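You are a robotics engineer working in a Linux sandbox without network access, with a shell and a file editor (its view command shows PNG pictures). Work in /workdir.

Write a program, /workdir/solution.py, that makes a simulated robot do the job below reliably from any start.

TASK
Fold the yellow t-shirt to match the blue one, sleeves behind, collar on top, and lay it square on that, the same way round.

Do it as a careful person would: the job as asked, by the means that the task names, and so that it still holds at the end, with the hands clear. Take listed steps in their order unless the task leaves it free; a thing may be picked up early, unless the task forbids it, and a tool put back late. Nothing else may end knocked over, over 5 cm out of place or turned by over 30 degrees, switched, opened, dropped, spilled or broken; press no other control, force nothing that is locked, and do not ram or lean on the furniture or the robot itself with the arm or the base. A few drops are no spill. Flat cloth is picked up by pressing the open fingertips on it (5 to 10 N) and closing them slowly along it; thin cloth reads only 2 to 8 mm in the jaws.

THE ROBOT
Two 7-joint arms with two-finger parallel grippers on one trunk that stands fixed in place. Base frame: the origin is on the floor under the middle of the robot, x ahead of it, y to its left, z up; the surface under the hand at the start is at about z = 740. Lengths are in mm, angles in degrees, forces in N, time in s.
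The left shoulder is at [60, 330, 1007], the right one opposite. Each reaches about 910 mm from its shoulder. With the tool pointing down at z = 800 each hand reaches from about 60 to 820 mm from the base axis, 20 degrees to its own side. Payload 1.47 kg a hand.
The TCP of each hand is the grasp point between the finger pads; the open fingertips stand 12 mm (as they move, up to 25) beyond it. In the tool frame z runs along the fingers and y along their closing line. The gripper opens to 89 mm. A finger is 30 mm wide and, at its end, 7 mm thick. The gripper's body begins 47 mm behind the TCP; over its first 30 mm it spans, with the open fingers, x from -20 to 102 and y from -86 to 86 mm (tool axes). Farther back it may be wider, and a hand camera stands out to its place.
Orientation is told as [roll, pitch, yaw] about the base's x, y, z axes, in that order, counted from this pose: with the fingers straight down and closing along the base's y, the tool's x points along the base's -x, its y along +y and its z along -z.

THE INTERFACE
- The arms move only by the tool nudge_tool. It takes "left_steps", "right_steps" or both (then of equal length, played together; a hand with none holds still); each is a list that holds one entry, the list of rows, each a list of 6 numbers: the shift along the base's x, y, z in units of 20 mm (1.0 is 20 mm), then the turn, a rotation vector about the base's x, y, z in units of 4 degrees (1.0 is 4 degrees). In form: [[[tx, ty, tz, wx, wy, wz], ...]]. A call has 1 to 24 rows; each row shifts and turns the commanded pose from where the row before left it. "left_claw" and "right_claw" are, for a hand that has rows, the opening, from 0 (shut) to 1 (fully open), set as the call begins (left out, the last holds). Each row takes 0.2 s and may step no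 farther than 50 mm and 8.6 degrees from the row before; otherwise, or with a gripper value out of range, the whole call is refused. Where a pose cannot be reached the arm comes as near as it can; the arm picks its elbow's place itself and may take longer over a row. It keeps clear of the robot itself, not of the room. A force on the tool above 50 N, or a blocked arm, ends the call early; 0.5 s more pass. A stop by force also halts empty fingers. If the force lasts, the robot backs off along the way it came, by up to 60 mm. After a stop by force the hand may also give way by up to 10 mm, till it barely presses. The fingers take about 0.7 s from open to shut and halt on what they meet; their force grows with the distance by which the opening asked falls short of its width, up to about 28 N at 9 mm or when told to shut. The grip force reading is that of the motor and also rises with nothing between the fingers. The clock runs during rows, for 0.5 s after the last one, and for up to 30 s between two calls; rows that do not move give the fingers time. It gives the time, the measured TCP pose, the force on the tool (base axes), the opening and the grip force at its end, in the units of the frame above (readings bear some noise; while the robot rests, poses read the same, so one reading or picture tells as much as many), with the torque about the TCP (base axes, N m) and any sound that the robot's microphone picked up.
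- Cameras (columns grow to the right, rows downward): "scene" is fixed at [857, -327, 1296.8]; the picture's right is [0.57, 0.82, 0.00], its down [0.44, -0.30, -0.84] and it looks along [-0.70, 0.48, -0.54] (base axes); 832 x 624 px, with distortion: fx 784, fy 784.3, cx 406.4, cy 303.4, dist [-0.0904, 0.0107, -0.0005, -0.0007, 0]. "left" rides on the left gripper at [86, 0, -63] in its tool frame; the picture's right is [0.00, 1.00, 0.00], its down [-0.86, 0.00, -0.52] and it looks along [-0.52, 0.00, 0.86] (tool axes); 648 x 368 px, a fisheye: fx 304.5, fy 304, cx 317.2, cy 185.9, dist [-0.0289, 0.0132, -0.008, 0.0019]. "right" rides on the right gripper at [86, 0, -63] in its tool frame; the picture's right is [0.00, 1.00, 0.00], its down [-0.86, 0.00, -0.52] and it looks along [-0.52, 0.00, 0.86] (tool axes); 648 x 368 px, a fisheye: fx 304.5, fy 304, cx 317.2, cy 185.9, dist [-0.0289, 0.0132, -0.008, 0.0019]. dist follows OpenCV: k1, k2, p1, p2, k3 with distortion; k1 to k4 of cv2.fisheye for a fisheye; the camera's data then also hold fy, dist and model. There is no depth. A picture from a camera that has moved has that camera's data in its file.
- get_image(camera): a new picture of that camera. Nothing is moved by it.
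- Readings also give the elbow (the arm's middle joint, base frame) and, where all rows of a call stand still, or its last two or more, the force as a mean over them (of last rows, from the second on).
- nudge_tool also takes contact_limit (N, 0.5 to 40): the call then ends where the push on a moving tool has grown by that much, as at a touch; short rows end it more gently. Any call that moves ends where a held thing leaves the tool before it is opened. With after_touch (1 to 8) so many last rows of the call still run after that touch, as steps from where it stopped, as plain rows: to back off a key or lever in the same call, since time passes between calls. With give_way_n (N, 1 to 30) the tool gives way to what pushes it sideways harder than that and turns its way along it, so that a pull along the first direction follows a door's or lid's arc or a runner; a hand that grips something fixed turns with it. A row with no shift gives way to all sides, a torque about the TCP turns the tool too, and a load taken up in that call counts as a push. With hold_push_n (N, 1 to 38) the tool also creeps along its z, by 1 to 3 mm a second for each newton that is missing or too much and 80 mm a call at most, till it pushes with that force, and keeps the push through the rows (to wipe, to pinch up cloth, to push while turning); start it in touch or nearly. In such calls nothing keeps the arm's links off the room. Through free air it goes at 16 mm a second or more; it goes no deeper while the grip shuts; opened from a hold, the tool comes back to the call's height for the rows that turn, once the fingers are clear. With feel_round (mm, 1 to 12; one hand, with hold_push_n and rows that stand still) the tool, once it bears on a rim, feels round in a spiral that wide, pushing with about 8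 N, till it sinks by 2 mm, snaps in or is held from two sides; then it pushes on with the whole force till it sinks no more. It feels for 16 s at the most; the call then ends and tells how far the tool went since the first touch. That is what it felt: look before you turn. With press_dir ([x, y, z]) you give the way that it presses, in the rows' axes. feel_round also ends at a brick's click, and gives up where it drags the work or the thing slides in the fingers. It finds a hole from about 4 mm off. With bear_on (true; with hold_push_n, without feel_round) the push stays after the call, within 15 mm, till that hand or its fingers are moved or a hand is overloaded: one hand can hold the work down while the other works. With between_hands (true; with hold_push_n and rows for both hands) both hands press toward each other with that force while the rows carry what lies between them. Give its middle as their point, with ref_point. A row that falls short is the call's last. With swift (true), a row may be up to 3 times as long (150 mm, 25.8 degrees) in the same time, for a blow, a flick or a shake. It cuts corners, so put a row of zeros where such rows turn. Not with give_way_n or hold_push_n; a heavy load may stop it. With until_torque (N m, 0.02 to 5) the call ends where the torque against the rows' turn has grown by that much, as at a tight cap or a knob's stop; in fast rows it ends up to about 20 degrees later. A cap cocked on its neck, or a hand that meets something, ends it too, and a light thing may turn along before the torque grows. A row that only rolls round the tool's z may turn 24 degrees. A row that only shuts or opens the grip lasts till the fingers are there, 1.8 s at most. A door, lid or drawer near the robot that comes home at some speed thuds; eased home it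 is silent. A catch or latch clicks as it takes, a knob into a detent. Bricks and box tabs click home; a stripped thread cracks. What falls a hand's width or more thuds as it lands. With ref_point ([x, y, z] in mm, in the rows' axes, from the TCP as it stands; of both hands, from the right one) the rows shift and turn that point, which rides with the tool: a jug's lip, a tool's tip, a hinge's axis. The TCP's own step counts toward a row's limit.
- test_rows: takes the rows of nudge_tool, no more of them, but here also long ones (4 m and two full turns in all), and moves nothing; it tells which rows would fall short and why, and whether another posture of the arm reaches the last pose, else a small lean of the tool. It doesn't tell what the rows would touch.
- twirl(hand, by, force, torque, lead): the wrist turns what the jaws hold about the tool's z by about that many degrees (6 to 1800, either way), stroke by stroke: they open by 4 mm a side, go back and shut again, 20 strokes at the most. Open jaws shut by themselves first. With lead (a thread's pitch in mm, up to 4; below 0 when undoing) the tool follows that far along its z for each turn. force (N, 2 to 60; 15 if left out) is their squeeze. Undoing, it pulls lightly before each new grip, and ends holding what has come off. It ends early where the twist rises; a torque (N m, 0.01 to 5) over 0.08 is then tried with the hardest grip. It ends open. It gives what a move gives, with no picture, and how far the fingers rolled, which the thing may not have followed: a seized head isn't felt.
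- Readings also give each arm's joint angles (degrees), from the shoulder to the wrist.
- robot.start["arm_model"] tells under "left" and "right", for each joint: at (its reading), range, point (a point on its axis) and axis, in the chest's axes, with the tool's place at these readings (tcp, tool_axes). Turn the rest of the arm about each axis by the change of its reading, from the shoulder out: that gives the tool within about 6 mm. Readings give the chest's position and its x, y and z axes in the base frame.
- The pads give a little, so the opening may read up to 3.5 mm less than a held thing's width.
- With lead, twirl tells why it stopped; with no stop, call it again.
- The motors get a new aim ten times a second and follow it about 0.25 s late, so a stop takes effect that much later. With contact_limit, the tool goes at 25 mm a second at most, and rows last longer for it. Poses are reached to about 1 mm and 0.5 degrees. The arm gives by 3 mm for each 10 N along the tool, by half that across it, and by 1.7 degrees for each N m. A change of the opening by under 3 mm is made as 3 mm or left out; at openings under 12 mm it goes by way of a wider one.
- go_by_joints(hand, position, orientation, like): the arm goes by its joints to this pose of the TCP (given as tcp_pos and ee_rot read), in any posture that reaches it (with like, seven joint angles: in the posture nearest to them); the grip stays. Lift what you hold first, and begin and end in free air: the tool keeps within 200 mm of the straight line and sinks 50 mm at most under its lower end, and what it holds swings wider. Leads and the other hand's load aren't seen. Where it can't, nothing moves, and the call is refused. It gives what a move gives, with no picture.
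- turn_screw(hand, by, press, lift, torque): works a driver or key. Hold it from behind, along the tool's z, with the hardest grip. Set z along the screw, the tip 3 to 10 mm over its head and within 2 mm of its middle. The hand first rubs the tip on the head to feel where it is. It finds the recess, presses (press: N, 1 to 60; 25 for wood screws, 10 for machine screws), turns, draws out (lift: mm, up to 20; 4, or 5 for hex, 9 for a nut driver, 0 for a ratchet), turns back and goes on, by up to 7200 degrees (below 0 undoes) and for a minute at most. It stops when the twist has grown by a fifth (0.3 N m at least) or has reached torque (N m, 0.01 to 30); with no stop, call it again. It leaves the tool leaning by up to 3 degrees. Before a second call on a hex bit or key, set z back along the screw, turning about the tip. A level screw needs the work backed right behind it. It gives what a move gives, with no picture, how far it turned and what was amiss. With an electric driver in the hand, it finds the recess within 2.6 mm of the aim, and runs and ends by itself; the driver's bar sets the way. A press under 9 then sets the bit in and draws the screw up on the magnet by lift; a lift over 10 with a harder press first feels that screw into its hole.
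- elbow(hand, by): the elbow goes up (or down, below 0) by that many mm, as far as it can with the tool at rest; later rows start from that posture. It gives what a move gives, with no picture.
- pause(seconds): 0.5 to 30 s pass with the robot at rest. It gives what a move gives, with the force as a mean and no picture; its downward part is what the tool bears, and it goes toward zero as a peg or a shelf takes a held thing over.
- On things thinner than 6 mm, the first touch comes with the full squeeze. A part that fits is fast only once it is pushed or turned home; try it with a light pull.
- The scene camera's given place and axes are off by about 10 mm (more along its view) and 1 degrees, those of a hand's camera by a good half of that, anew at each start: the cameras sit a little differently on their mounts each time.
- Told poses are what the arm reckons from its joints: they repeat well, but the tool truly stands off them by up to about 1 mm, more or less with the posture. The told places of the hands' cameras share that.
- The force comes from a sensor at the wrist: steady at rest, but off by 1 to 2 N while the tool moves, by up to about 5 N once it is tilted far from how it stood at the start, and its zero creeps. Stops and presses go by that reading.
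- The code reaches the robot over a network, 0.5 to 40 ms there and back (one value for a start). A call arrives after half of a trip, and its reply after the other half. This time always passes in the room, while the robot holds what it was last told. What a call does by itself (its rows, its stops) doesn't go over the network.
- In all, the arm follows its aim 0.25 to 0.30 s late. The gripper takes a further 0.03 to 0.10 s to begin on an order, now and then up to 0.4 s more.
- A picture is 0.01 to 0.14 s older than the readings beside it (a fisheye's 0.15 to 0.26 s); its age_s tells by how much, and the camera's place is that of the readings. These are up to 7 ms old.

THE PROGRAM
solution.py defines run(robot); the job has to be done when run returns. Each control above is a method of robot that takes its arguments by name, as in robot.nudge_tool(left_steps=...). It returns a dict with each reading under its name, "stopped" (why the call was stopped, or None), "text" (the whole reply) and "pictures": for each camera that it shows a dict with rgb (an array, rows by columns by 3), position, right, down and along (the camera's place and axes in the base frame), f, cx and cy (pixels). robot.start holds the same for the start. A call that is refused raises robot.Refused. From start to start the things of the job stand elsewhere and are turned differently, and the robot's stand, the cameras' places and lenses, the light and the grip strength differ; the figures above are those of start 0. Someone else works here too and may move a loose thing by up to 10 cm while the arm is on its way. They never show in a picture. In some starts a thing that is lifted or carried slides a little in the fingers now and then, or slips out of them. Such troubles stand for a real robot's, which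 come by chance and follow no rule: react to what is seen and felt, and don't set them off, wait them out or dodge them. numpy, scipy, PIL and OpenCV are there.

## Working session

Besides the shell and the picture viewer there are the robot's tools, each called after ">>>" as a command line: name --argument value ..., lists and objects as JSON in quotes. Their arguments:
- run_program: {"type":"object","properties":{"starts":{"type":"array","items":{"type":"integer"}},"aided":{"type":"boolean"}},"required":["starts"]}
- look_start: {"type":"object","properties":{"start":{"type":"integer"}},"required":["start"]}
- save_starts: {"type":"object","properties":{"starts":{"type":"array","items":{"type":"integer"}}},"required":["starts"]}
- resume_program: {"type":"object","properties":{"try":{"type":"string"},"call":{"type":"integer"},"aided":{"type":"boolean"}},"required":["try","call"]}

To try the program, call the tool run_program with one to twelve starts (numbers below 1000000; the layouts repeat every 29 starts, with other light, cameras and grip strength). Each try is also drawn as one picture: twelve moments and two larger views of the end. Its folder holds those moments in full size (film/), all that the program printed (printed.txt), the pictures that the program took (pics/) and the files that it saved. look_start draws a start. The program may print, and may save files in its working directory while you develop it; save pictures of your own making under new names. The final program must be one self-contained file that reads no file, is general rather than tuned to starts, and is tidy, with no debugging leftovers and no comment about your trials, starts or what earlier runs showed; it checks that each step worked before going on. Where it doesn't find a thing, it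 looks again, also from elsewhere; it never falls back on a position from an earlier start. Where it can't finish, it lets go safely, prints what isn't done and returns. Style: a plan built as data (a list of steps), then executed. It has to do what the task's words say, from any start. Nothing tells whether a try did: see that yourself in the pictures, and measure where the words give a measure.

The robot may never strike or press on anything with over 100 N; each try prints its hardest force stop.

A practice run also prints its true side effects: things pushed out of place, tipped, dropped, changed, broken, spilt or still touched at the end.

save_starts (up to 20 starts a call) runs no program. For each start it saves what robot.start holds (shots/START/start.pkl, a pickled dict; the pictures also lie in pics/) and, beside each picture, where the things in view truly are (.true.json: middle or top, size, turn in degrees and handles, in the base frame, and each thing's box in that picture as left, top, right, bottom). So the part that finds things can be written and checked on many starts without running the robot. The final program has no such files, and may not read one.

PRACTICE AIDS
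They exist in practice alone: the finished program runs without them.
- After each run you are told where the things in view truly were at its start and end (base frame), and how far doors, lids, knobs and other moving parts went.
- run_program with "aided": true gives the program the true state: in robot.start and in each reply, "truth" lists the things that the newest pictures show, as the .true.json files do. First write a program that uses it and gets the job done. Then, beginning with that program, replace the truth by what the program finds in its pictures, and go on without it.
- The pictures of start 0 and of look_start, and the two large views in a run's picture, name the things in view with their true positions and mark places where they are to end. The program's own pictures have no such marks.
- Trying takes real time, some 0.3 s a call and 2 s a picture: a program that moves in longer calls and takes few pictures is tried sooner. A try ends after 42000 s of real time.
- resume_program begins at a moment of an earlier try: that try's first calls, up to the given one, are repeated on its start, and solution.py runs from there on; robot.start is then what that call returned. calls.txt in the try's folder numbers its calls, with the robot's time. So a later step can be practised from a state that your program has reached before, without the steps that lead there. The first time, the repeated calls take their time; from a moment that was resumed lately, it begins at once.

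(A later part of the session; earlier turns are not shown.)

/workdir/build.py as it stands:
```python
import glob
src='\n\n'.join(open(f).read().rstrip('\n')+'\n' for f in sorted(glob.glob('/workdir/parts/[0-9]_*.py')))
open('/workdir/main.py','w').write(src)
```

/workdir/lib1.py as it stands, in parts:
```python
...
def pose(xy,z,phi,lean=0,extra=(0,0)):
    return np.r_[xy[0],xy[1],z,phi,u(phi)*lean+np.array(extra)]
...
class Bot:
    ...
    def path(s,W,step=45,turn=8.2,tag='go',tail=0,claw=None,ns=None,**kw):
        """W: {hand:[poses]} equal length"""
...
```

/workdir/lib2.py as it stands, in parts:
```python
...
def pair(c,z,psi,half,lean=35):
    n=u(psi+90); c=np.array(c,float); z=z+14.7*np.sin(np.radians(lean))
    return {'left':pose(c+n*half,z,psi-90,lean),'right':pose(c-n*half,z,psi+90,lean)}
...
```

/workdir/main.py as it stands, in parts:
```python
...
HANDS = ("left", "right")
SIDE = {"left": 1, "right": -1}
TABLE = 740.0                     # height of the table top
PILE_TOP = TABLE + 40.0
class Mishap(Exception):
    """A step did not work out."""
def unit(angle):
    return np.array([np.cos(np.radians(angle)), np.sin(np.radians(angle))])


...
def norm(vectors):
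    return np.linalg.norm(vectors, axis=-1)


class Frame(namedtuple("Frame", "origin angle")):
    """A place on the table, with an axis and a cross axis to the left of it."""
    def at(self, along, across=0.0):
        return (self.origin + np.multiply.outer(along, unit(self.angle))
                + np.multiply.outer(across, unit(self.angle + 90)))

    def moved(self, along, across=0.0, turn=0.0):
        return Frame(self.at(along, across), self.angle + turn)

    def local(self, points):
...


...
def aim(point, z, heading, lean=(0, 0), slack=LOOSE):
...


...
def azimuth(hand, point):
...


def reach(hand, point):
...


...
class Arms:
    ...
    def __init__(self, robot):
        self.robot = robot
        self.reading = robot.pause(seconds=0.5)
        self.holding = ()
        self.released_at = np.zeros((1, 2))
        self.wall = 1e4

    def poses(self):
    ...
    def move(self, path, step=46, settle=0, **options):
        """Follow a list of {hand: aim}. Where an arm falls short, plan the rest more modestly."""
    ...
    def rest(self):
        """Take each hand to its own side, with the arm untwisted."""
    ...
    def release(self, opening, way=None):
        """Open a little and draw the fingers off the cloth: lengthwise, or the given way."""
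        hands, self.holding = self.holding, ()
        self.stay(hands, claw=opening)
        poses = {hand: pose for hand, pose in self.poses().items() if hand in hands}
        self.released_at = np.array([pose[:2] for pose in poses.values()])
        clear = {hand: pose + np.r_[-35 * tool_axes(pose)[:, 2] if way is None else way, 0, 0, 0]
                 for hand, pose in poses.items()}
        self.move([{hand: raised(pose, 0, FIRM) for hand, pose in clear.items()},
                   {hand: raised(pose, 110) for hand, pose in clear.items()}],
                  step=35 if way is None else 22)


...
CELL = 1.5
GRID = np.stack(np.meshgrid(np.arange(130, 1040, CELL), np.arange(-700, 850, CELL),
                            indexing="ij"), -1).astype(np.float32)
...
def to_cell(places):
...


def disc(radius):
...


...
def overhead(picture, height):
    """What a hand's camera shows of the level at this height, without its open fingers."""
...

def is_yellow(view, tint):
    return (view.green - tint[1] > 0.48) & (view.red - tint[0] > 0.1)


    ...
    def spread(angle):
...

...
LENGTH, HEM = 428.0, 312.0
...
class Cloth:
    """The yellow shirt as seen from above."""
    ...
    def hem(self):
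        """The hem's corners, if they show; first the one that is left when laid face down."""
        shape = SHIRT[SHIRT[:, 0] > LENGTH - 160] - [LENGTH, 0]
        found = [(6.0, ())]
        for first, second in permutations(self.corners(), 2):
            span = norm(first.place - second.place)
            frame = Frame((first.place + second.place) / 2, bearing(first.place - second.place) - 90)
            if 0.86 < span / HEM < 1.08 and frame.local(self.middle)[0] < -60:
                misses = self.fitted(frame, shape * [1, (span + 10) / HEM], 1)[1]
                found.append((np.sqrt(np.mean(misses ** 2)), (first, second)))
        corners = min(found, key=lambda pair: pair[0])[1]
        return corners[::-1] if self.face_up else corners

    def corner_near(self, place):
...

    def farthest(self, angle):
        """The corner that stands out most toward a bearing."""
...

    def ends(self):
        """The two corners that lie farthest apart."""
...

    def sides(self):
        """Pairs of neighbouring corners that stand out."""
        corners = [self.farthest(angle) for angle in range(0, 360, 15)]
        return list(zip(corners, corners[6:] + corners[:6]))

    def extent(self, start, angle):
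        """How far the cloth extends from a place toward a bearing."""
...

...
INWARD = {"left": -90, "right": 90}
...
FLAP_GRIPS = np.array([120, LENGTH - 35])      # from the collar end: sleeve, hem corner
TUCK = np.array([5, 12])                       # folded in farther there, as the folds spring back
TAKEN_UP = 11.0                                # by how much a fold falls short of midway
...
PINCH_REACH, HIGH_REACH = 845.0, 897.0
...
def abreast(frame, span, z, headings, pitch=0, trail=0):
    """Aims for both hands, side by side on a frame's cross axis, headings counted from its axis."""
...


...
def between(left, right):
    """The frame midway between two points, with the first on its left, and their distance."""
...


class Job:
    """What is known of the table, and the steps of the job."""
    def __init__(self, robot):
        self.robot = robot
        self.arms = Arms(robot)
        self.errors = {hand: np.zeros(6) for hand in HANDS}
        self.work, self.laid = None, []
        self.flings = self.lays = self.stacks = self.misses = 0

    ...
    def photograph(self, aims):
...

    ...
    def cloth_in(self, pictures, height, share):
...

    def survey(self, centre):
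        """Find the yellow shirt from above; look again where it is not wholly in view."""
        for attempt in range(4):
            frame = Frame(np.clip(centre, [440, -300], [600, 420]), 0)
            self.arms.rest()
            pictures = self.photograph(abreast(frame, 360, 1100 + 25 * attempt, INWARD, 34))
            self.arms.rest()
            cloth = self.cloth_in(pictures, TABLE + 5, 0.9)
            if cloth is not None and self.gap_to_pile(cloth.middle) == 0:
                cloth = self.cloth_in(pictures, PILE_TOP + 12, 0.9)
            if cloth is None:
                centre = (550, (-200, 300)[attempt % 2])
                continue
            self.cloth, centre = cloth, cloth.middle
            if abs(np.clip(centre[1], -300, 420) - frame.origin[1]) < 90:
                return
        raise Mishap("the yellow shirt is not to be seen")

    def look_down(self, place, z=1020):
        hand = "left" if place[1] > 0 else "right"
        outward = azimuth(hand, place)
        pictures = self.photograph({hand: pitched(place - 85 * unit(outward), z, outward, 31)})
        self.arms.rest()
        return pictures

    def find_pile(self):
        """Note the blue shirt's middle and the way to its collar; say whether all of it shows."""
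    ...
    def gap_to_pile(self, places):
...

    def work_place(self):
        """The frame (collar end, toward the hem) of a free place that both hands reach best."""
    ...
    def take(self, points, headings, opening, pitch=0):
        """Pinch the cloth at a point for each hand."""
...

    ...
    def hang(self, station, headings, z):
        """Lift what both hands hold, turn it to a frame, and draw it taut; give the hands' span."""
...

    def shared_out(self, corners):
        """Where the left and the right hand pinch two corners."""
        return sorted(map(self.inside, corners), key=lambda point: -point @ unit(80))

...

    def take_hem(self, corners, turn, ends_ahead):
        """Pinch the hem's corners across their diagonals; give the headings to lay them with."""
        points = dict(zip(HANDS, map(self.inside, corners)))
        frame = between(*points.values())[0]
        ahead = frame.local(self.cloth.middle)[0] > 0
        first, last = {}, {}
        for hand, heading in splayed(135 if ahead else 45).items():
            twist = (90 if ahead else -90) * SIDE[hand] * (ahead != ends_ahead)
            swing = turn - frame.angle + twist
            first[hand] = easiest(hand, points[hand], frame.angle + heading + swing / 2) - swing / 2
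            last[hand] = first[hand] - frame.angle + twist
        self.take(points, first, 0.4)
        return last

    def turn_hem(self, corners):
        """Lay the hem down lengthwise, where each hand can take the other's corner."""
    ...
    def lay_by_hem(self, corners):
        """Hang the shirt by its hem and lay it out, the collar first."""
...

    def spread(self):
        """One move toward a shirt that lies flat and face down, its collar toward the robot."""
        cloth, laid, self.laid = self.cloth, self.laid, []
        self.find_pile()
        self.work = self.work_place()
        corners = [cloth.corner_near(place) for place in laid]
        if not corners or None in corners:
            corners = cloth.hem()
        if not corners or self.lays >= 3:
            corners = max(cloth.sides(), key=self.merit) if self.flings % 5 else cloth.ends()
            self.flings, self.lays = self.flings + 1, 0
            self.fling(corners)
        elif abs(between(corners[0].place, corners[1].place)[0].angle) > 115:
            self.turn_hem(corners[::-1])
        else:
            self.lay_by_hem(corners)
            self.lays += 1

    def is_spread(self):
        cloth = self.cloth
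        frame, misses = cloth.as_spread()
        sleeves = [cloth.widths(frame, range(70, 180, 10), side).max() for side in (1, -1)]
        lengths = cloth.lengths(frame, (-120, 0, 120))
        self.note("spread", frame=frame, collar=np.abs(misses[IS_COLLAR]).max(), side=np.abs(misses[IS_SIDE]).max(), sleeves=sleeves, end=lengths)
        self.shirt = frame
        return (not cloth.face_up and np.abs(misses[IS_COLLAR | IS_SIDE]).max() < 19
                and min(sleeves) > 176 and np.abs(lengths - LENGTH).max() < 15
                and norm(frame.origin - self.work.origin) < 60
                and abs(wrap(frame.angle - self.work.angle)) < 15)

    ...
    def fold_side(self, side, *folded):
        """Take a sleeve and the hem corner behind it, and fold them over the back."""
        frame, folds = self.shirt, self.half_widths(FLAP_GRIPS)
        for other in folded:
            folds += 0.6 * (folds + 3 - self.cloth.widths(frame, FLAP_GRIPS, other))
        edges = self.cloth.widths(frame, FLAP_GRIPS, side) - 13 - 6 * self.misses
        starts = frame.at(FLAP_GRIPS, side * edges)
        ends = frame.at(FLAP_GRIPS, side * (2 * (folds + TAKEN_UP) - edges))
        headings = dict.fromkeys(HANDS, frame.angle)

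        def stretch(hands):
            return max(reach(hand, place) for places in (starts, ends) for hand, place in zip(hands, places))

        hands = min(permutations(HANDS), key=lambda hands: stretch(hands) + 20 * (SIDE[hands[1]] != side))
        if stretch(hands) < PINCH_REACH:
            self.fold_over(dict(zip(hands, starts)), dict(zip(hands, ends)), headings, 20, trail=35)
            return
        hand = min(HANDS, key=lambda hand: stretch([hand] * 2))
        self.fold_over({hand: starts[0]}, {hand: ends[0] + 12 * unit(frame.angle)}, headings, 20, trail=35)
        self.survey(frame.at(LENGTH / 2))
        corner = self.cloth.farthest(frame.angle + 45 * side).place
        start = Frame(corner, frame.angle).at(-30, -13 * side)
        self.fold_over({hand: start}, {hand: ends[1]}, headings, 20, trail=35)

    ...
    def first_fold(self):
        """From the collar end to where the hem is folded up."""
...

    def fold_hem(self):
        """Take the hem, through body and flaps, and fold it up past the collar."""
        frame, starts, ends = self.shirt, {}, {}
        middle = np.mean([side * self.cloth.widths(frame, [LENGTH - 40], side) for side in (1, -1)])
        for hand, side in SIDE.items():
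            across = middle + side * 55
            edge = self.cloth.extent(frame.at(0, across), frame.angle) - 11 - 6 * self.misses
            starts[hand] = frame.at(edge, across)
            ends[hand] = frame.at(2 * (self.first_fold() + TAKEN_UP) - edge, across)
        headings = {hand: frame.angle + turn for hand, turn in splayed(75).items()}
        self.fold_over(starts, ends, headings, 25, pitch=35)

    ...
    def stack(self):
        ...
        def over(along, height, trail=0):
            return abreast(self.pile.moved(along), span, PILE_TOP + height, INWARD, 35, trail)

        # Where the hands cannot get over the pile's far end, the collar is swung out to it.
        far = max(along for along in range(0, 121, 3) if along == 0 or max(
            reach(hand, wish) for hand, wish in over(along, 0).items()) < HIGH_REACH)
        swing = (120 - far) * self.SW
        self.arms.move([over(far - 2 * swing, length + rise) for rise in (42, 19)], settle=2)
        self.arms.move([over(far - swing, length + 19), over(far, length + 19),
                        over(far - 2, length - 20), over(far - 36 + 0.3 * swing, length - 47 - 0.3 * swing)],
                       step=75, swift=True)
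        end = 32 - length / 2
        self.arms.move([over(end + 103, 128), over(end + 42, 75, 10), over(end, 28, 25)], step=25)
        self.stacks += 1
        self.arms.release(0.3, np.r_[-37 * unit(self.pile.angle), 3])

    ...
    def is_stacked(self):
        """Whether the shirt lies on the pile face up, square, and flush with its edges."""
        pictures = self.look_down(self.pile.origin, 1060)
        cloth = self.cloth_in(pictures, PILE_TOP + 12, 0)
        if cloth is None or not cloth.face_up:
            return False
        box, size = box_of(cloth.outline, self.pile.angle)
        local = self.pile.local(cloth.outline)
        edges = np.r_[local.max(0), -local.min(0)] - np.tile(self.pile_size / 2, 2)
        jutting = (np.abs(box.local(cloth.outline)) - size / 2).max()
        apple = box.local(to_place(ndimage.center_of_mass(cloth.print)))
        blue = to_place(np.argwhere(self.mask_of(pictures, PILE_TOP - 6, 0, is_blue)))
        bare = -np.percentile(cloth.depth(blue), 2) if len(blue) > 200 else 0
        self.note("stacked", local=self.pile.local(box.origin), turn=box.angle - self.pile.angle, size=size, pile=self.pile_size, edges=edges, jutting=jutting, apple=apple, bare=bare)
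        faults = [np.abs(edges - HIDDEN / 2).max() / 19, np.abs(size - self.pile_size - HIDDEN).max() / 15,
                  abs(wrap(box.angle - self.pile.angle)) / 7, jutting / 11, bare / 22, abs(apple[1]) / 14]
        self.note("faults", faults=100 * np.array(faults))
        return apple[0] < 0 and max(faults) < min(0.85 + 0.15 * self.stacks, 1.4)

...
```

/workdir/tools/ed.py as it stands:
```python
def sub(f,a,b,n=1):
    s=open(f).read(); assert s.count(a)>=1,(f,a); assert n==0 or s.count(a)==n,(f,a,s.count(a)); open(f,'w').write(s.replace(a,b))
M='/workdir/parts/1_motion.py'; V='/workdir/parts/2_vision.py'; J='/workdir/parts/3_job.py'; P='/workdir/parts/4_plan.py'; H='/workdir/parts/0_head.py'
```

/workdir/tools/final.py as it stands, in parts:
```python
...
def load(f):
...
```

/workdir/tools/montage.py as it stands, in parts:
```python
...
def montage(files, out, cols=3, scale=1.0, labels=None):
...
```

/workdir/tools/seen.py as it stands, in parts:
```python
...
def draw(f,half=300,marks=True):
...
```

View /tmp/a.png

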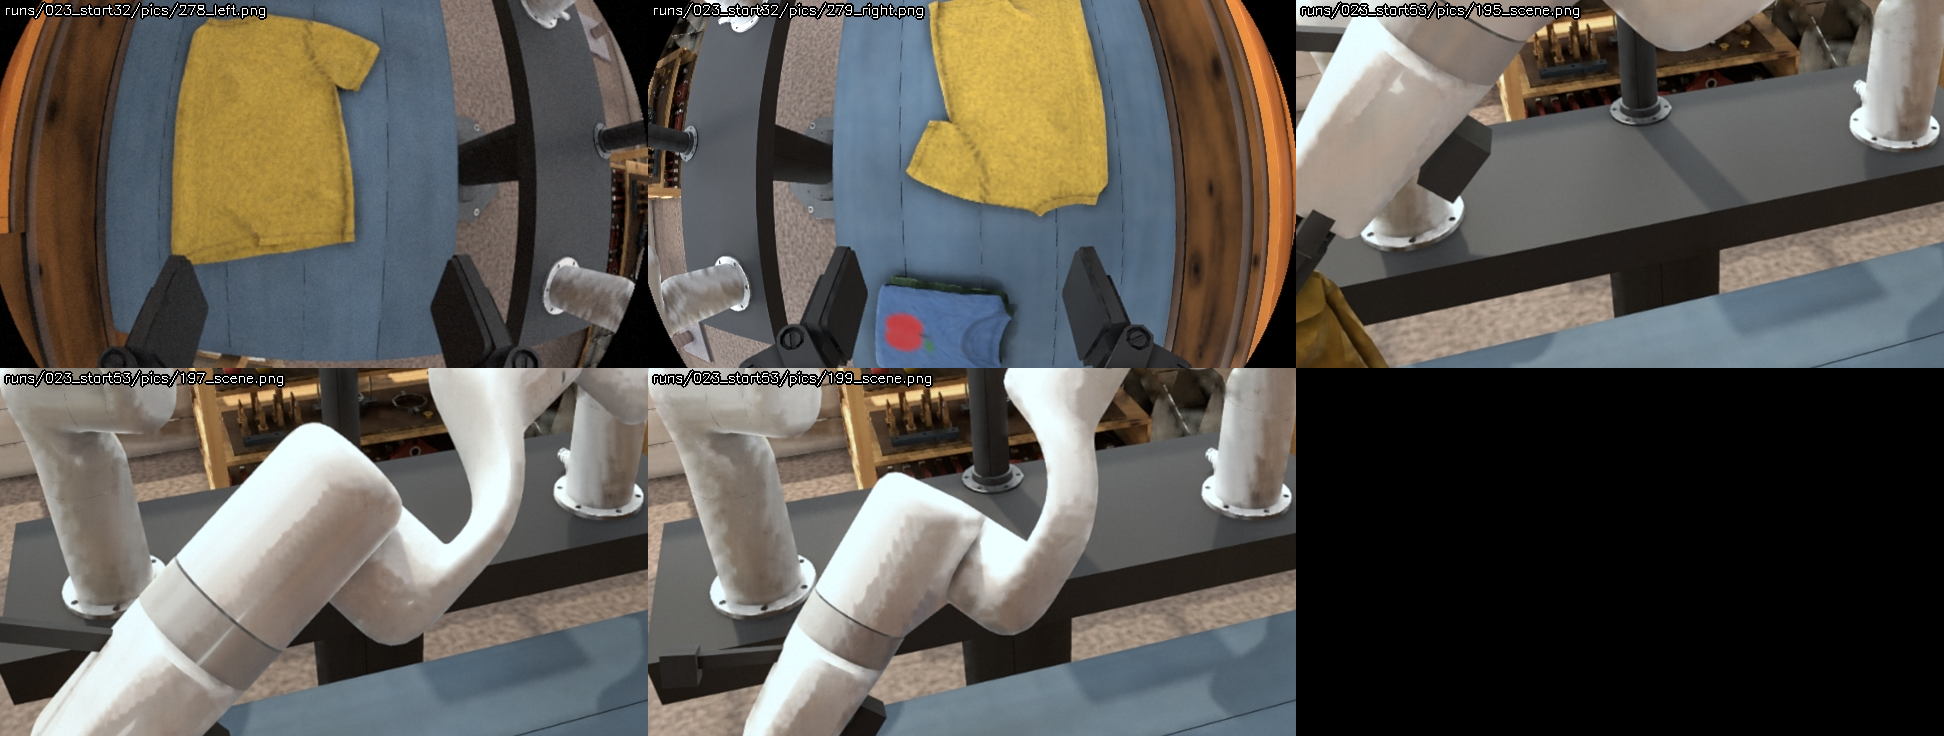

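```bash
cd /workdir && python3 - <<'E'
import sys; sys.path.insert(0,'tools')
from ed import *
sub(M,"""        self.released_at = np.zeros((1, 2))
""","")
sub(M,"""        self.released_at = np.array([pose[:2] for pose in poses.values()])
""","")
sub(V,'''    def sides(self):
        """Pairs of neighbouring corners that stand out."""
        corners = [self.farthest(angle) for angle in range(0, 360, 15)]
        return list(zip(corners, corners[6:] + corners[:6]))

''','')
sub(V,'''def is_yellow(view, tint):''','''def all_in_view(pictures, places):
    seen = np.any([overhead(picture, TABLE).seen for picture in pictures], axis=0)
    return cv2.erode(seen.astype(np.uint8), disc(9))[tuple(to_cell(places).astype(int).T)].all()


def is_yellow(view, tint):''')
s=open(J).read()
a=s.index("    def survey"); b=s.index("    def look_down")
s=s[:a]+'''    def survey(self, centre):
        """Find the yellow shirt from above; look again where it is not wholly in view."""
        pictures = []
        for attempt in range(5):
            frame = Frame(np.clip(centre, [440, -300], [600, 420]), 0)
            self.arms.rest()
            pictures += self.photograph(abreast(frame, 580 if pictures else 360,
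                                                1100 + 15 * attempt, INWARD, 34))
            self.arms.rest()
            cloth = self.cloth_in(pictures, TABLE + 5, 0.9)
            if cloth is not None and self.gap_to_pile(cloth.middle) == 0:
                cloth = self.cloth_in(pictures, PILE_TOP + 12, 0.9)
            if cloth is None:
                centre, pictures = (550, (-200, 300)[attempt % 2]), []
                continue
            self.cloth, centre = cloth, cloth.middle
            if len(pictures) > 2:
                return
            if abs(np.clip(centre[1], -300, 420) - frame.origin[1]) > 90:
                pictures = []
            elif all_in_view(pictures, cloth.outline):
                return
        raise Mishap("the yellow shirt is not to be seen")

'''+s[b:]
a=s.index("    def shared_out"); b=s.index("    def take_hem")
s=s[:a]+'''    def out_of_reach(self, corners):
        """The hands that cannot get at their corner, each with the place to pinch it."""
        points = dict(zip(HANDS, map(self.inside, corners)))
        return {hand: point for hand, point in points.items() if reach(hand, point) > PINCH_REACH + 15}

    def corners_to_shake(self):
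        """A corner for each hand: what hung lowest is free of folds, so go on from there."""
        cloth = self.cloth
        corners = cloth.ends()
        if self.flings % 6:
            lowest = cloth.farthest(self.free_edge)
            side = np.sign(Frame(cloth.middle, self.free_edge).local(lowest.place)[1])
            other = cloth.farthest(self.free_edge + side * (-55 if self.flings % 2 else 115))
            if norm(lowest.place - other.place) > 150:
                corners = lowest, other
        return sorted(corners, key=lambda corner: -corner.place @ unit(80))

    def fetch(self, hand, point):
        """Have the other hand pinch a point and draw it to where this hand can reach it."""
        helper = HANDS[hand == "left"]
        place = self.work.at(140, 110 * SIDE[hand])
        self.take({helper: point}, {helper: azimuth(helper, point)}, 0.45)
        self.arms.move([{helper: aim(spot, z, azimuth(helper, spot))}
                        for spot, z in [(point, 900), (place, 900), (place, TABLE + 25)]])
        self.arms.release(0.4)

    def fling(self, corners):
        """Take two corners, shake the shirt out and lay it down, face down if that can be told."""
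        points = dict(zip(HANDS, map(self.inside, corners)))
        frame = between(*points.values())[0]
        way = 1 if (frame.local(self.cloth.middle)[0] > 50) != self.cloth.face_up else -1
        angle = np.clip(frame.angle, -55, 55)
        self.take(points, {hand: angle + INWARD[hand] for hand in HANDS}, 0.45)
        line = self.work.moved(215, 50)
        span = self.hang(line.moved(way * -120), INWARD, 1220)
        while self.gap_to_pile(line.at(-way * np.arange(100, 240, 20), -span / 2)) < 55:
            line = line.moved(0, 10)
        swing = [(160, 1160), (70, 950), (-150, 800)]
        self.arms.move([abreast(line.moved(way * x), span, z, INWARD, 30) for x, z in swing],
                       step=145, swift=True)
        self.arms.move([abreast(line.moved(way * -200), span, TABLE + 20, INWARD, 15)])
        self.arms.release(0.4)
        self.free_edge = line.angle + (0 if way > 0 else 180)

'''+s[b:]
a=s.index("    def spread(self)"); b=s.index("    def is_spread")
s=s[:a]+'''    def spread(self):
        """One move toward a shirt that lies flat and face down, its collar toward the robot."""
        cloth, laid, self.laid = self.cloth, self.laid, []
        self.find_pile()
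        self.work = self.work_place()
        hem = [cloth.corner_near(place) for place in laid]
        if not hem or None in hem:
            hem = cloth.hem()
        hem = hem[::-1] if cloth.face_up else hem
        crossed = hem and abs(between(hem[0].place, hem[1].place)[0].angle) > 115
        hem = hem[::-1] if crossed else hem
        if hem and self.lays < 4 and not self.out_of_reach(hem):
            self.flings, self.lays = 0, self.lays + 1
            return self.turn_hem(hem) if crossed else self.lay_by_hem(hem)
        corners = self.corners_to_shake()
        flings, self.flings, self.lays = self.flings, 0, 0
        for hand, point in self.out_of_reach(corners).items():
            return self.fetch(hand, point)
        self.fling(corners)
        self.flings = flings + 1

'''+s[b:]
open(J,'w').write(s)
sub(V,"""        corners = min(found, key=lambda pair: pair[0])[1]
        return corners[::-1] if self.face_up else corners
""","""        return min(found, key=lambda pair: pair[0])[1]
""")
sub(V,"first the one that is left when laid face down.","first the left one, as seen from the collar.")
sub(J,"self.work, self.laid = None, []","self.work, self.laid, self.free_edge = None, [], 0")
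sub(J,"np.abs(lengths - LENGTH).max() < 15","(np.abs(lengths - LENGTH) < [23, 16, 23]).all()")
sub(J,"TUCK = np.array([5, 12]) ","TUCK = np.array([5, 17]) ")
sub(J,"folds += 0.6 * (folds + 3 -","folds += 0.3 * (folds + 1 -")
sub(J,"""        frame, starts, ends = self.shirt, {}, {}
""","""        frame, starts, ends = self.shirt, {}, {}
        depth = 11 + 6 * min(self.misses, 3)
""")
sub(J,"""            across = middle + side * 55
            edge = self.cloth.extent(frame.at(0, across), frame.angle) - 11 - 6 * self.misses
            starts[hand] = frame.at(edge, across)
            ends[hand] = frame.at(2 * (self.first_fold() + TAKEN_UP) - edge, across)
""","""            across = middle + side * 52
            starts[hand] = frame.at(self.cloth.extent(frame.at(0, across), frame.angle) - depth, across)
            ends[hand] = frame.at(2 * (self.first_fold() + TAKEN_UP) - (LENGTH + 4 - depth), side * 52)
""")
sub(J,"""over(far, length + 19),
                        over(far - 2, length - 20), over(far - 36 + 0.3 * swing, length - 47 - 0.3 * swing)],
                       step=75, swift=True)""","""over(far, length + 4),
                        over(far - 30 + 0.55 * swing, length - 42 - 0.25 * swing)], step=75, swift=True)""")
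sub(J,"abs(apple[1]) / 14","abs(apple[1]) / 21")
E
python3 build.py
cat > /tmp/pick.py <<'E'
import sys,re; sys.path[:0]=['/workdir','/workdir/tools']
from seen import *
ims=[];N=[]
for k,ids in [(47,[15,16,18,19,23]),(53,[14,15,16,17,19]),(32,[14,15,18,19,21]),(60,[9,12,13,14,17]),(46,[3,4,19]),(33,[20,27])]:
    for i in ids:
        f=f'/workdir/runs/023_start{k}/seen{i:02d}.pkl'; d=pickle.load(open(f,'rb')); o=d['outline']; c=(o.min(0)+o.max(0))/2
        j=Job.__new__(Job); j.cloth=Cloth(o,np.zeros(GRID.shape[:2],bool)); j.free_edge=(180 if c[0]>590 or (k,i)==(46,3) else 0)+{60:-15,46:-20,33:-25}.get(k,0)
        im,l=draw(f,290)
        for n,col in((1,(255,0,255)),(2,(255,255,0))):
            j.flings=n; a,b=[tuple(int(v) for v in (im.shape[0]/2-(q.place-c)/CELL)[::-1]) for q in j.corners_to_shake()]; cv2.line(im,a,b,col,2 if n==1 else 1)
        ims.append(im); N.append(f'{k} {i}')
montage(ims,'/tmp/a.png',7,.68,N)
E
python3 /tmp/pick.py; timeout 500 python3 tools/t1.py 18 4 2>&1 | tail -12 | cut -c1-400
```

```text
18 table 283 pile [ 614. -327.] -26 work Frame(origin=array([323.,   0.]), angle=0) 9
Traceback (most recent call last):
  File "/workdir/tools/t1.py", line 8, in <module>
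    r.cloth=Frame(np.mean(j.laid,0)+[0,415],-90).at(*(SHIRT*[1,min(1,(norm(j.laid[0]-j.laid[1])+20)/HEM)]).T); j.survey(j.work.at(200)); j.spread(); assert j.lays==1
                                                                                                                                                            ^^^^^^^^^
AssertionError
```

View /tmp/a.png

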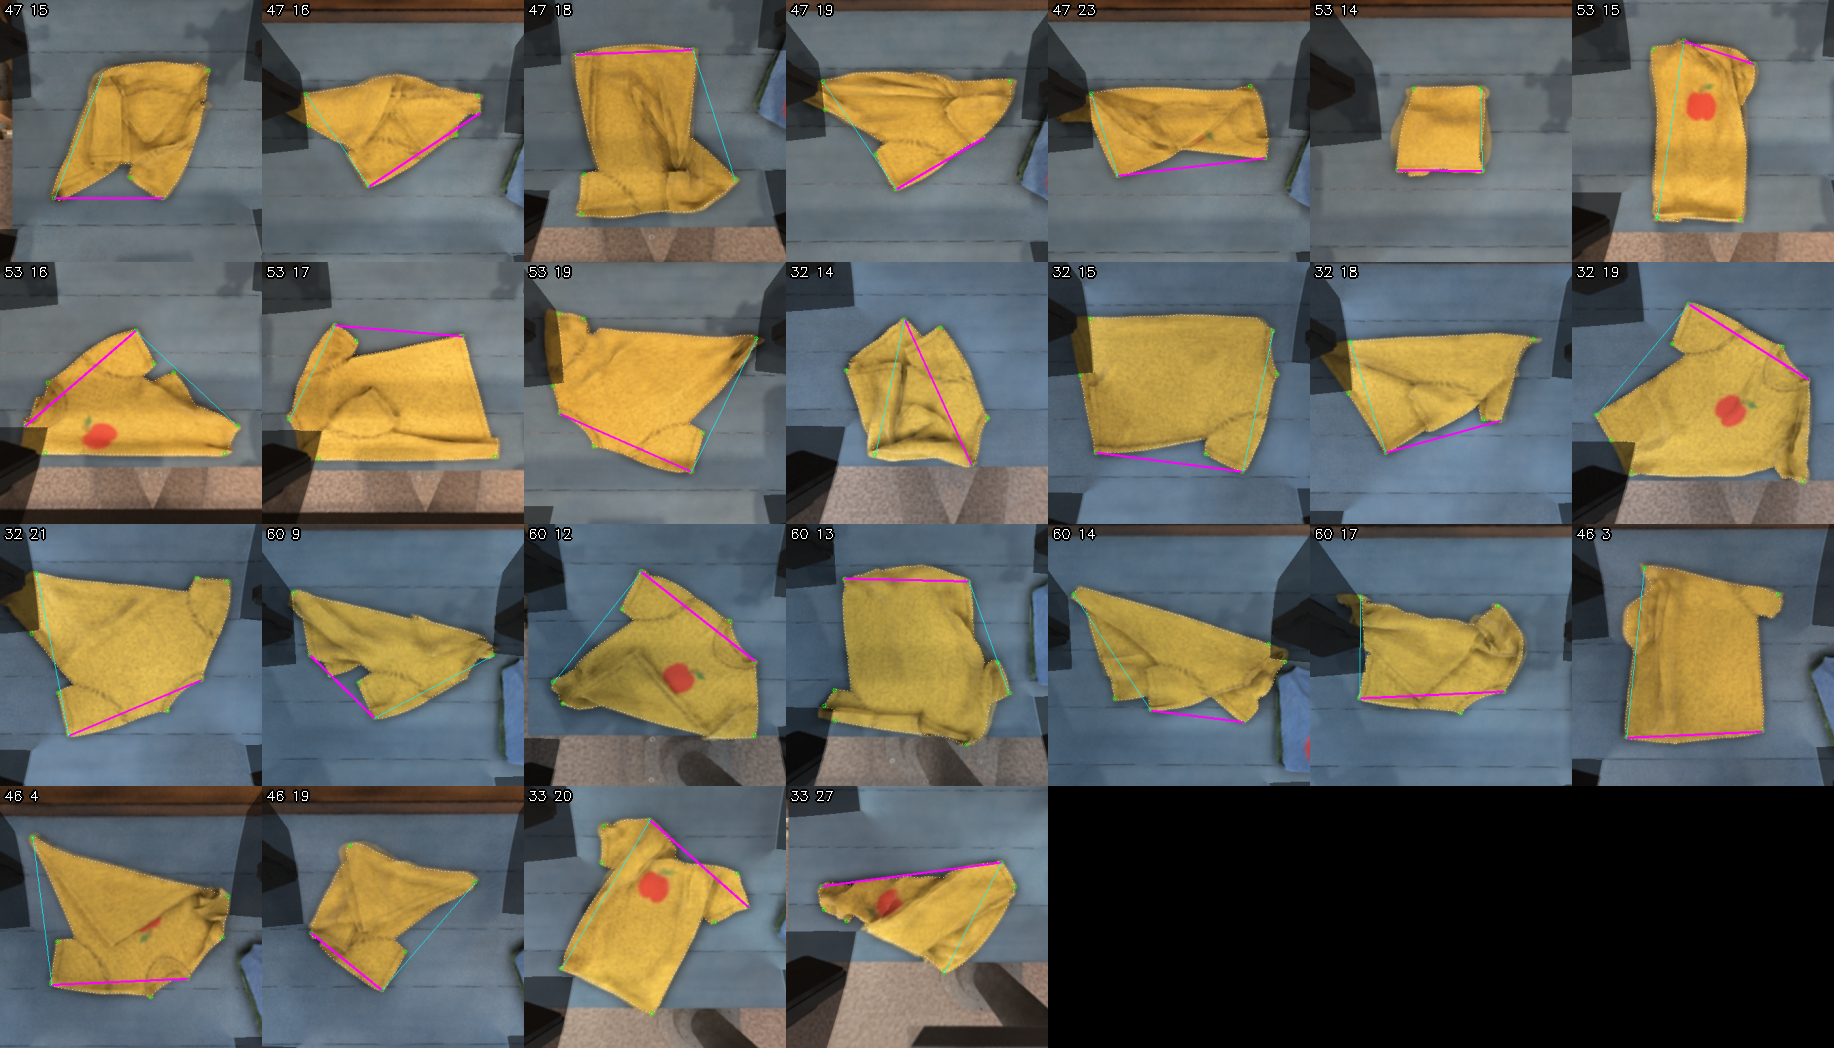

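```bash
cd /workdir && ls && wc -l parts/* && cat solution.py && cat tools/t1.py
```

```text
__pycache__
build.py
dev.py
exp
lib0.py
lib1.py
lib2.py
main.py
parts
pics
runs
shots
solution.py
start0
tools
view
   53 parts/0_head.py
  258 parts/1_motion.py
  279 parts/2_vision.py
  479 parts/3_job.py
   51 parts/4_plan.py
 1120 total
import sys; sys.path.insert(0,'/workdir')
from dev import *
def run(robot):
    n=start_no(); j=Dev(robot); j.p.extra=('stack/move',); j.SW={53:.95}.get(n,.75); fail={60:3,46:4}.get(n,5)
    get_bearings(j); j.say('table',j.near,j.arms.wall,j.left,'pile',np.round(j.pile.origin),round(j.pile.angle),j.pile_size,'work',j.work)
    stage=0; failed=False
    for k in range(16):
        new=attempt(j,stage); j.say('STAGE',stage,'->',new); print(stage,'->',new,end='; ')
        stacked=stage==4 and new!=4
        if stacked: j.photograph({'left':pitched(j.pile.at(-60,210),900,j.pile.angle-75,70)})
        if not failed and (new==fail or stacked): failed=True; new=0; j.laid=[]
        elif failed and (stacked or (j.stacks and new==1)): break
        stage=new; j.save(f's{stage}_{k}')
import sys; sys.path[:0]=['/workdir','/workdir/tools']
from fake import *; from dev import *
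for n in map(int,sys.argv[1:]):
    enter(n); r=Fake(n); j=Dev(r); t=time.time()
    j.look_round(); print(n,'table',round(j.near),'pile',np.round(j.pile.origin),round(j.pile.angle),'work',j.work,round(time.time()-t))
    j.spread(); j.is_spread()
    r.cloth=j.work.moved(440,0,180).at(*SHIRT.T); j.survey(j.work.at(200)); assert not j.is_spread(); j.spread()
    r.cloth=Frame(np.mean(j.laid,0)+[0,415],-90).at(*(SHIRT*[1,min(1,(norm(j.laid[0]-j.laid[1])+20)/HEM)]).T); j.survey(j.work.at(200)); j.spread(); assert j.lays==1
    S=SHIRT.copy(); r.cloth=j.work.at(*S.T); j.survey(j.work.at(200)); assert j.is_spread()
    j.fold_side(1); S[:,1]=np.minimum(S[:,1],j.half_widths(S[:,0])); r.cloth=j.work.at(*S.T); j.survey(j.work.at(200)); assert j.is_folded(1)
    j.fold_side(-1,1); S[:,1]=np.maximum(S[:,1],-j.half_widths(S[:,0])); r.cloth=j.work.at(*S.T); j.survey(j.work.at(200)); assert j.is_folded(-1,1)
    j.fold_hem(); r.cloth=rectangle(j.work.moved(88),(215,180)); j.survey(j.work.at(200)); assert j.is_packet()
    j.stack(); r.cloth=rectangle(r.pile,(224,184)); r.apple=r.pile.moved(-50); j.survey(j.work.at(200)); print(j.is_stacked())
    print(round(time.time()-t),*[l[:40]+l[l.index('BAD'):] for l in open('log.txt') if 'BAD' in l])
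```

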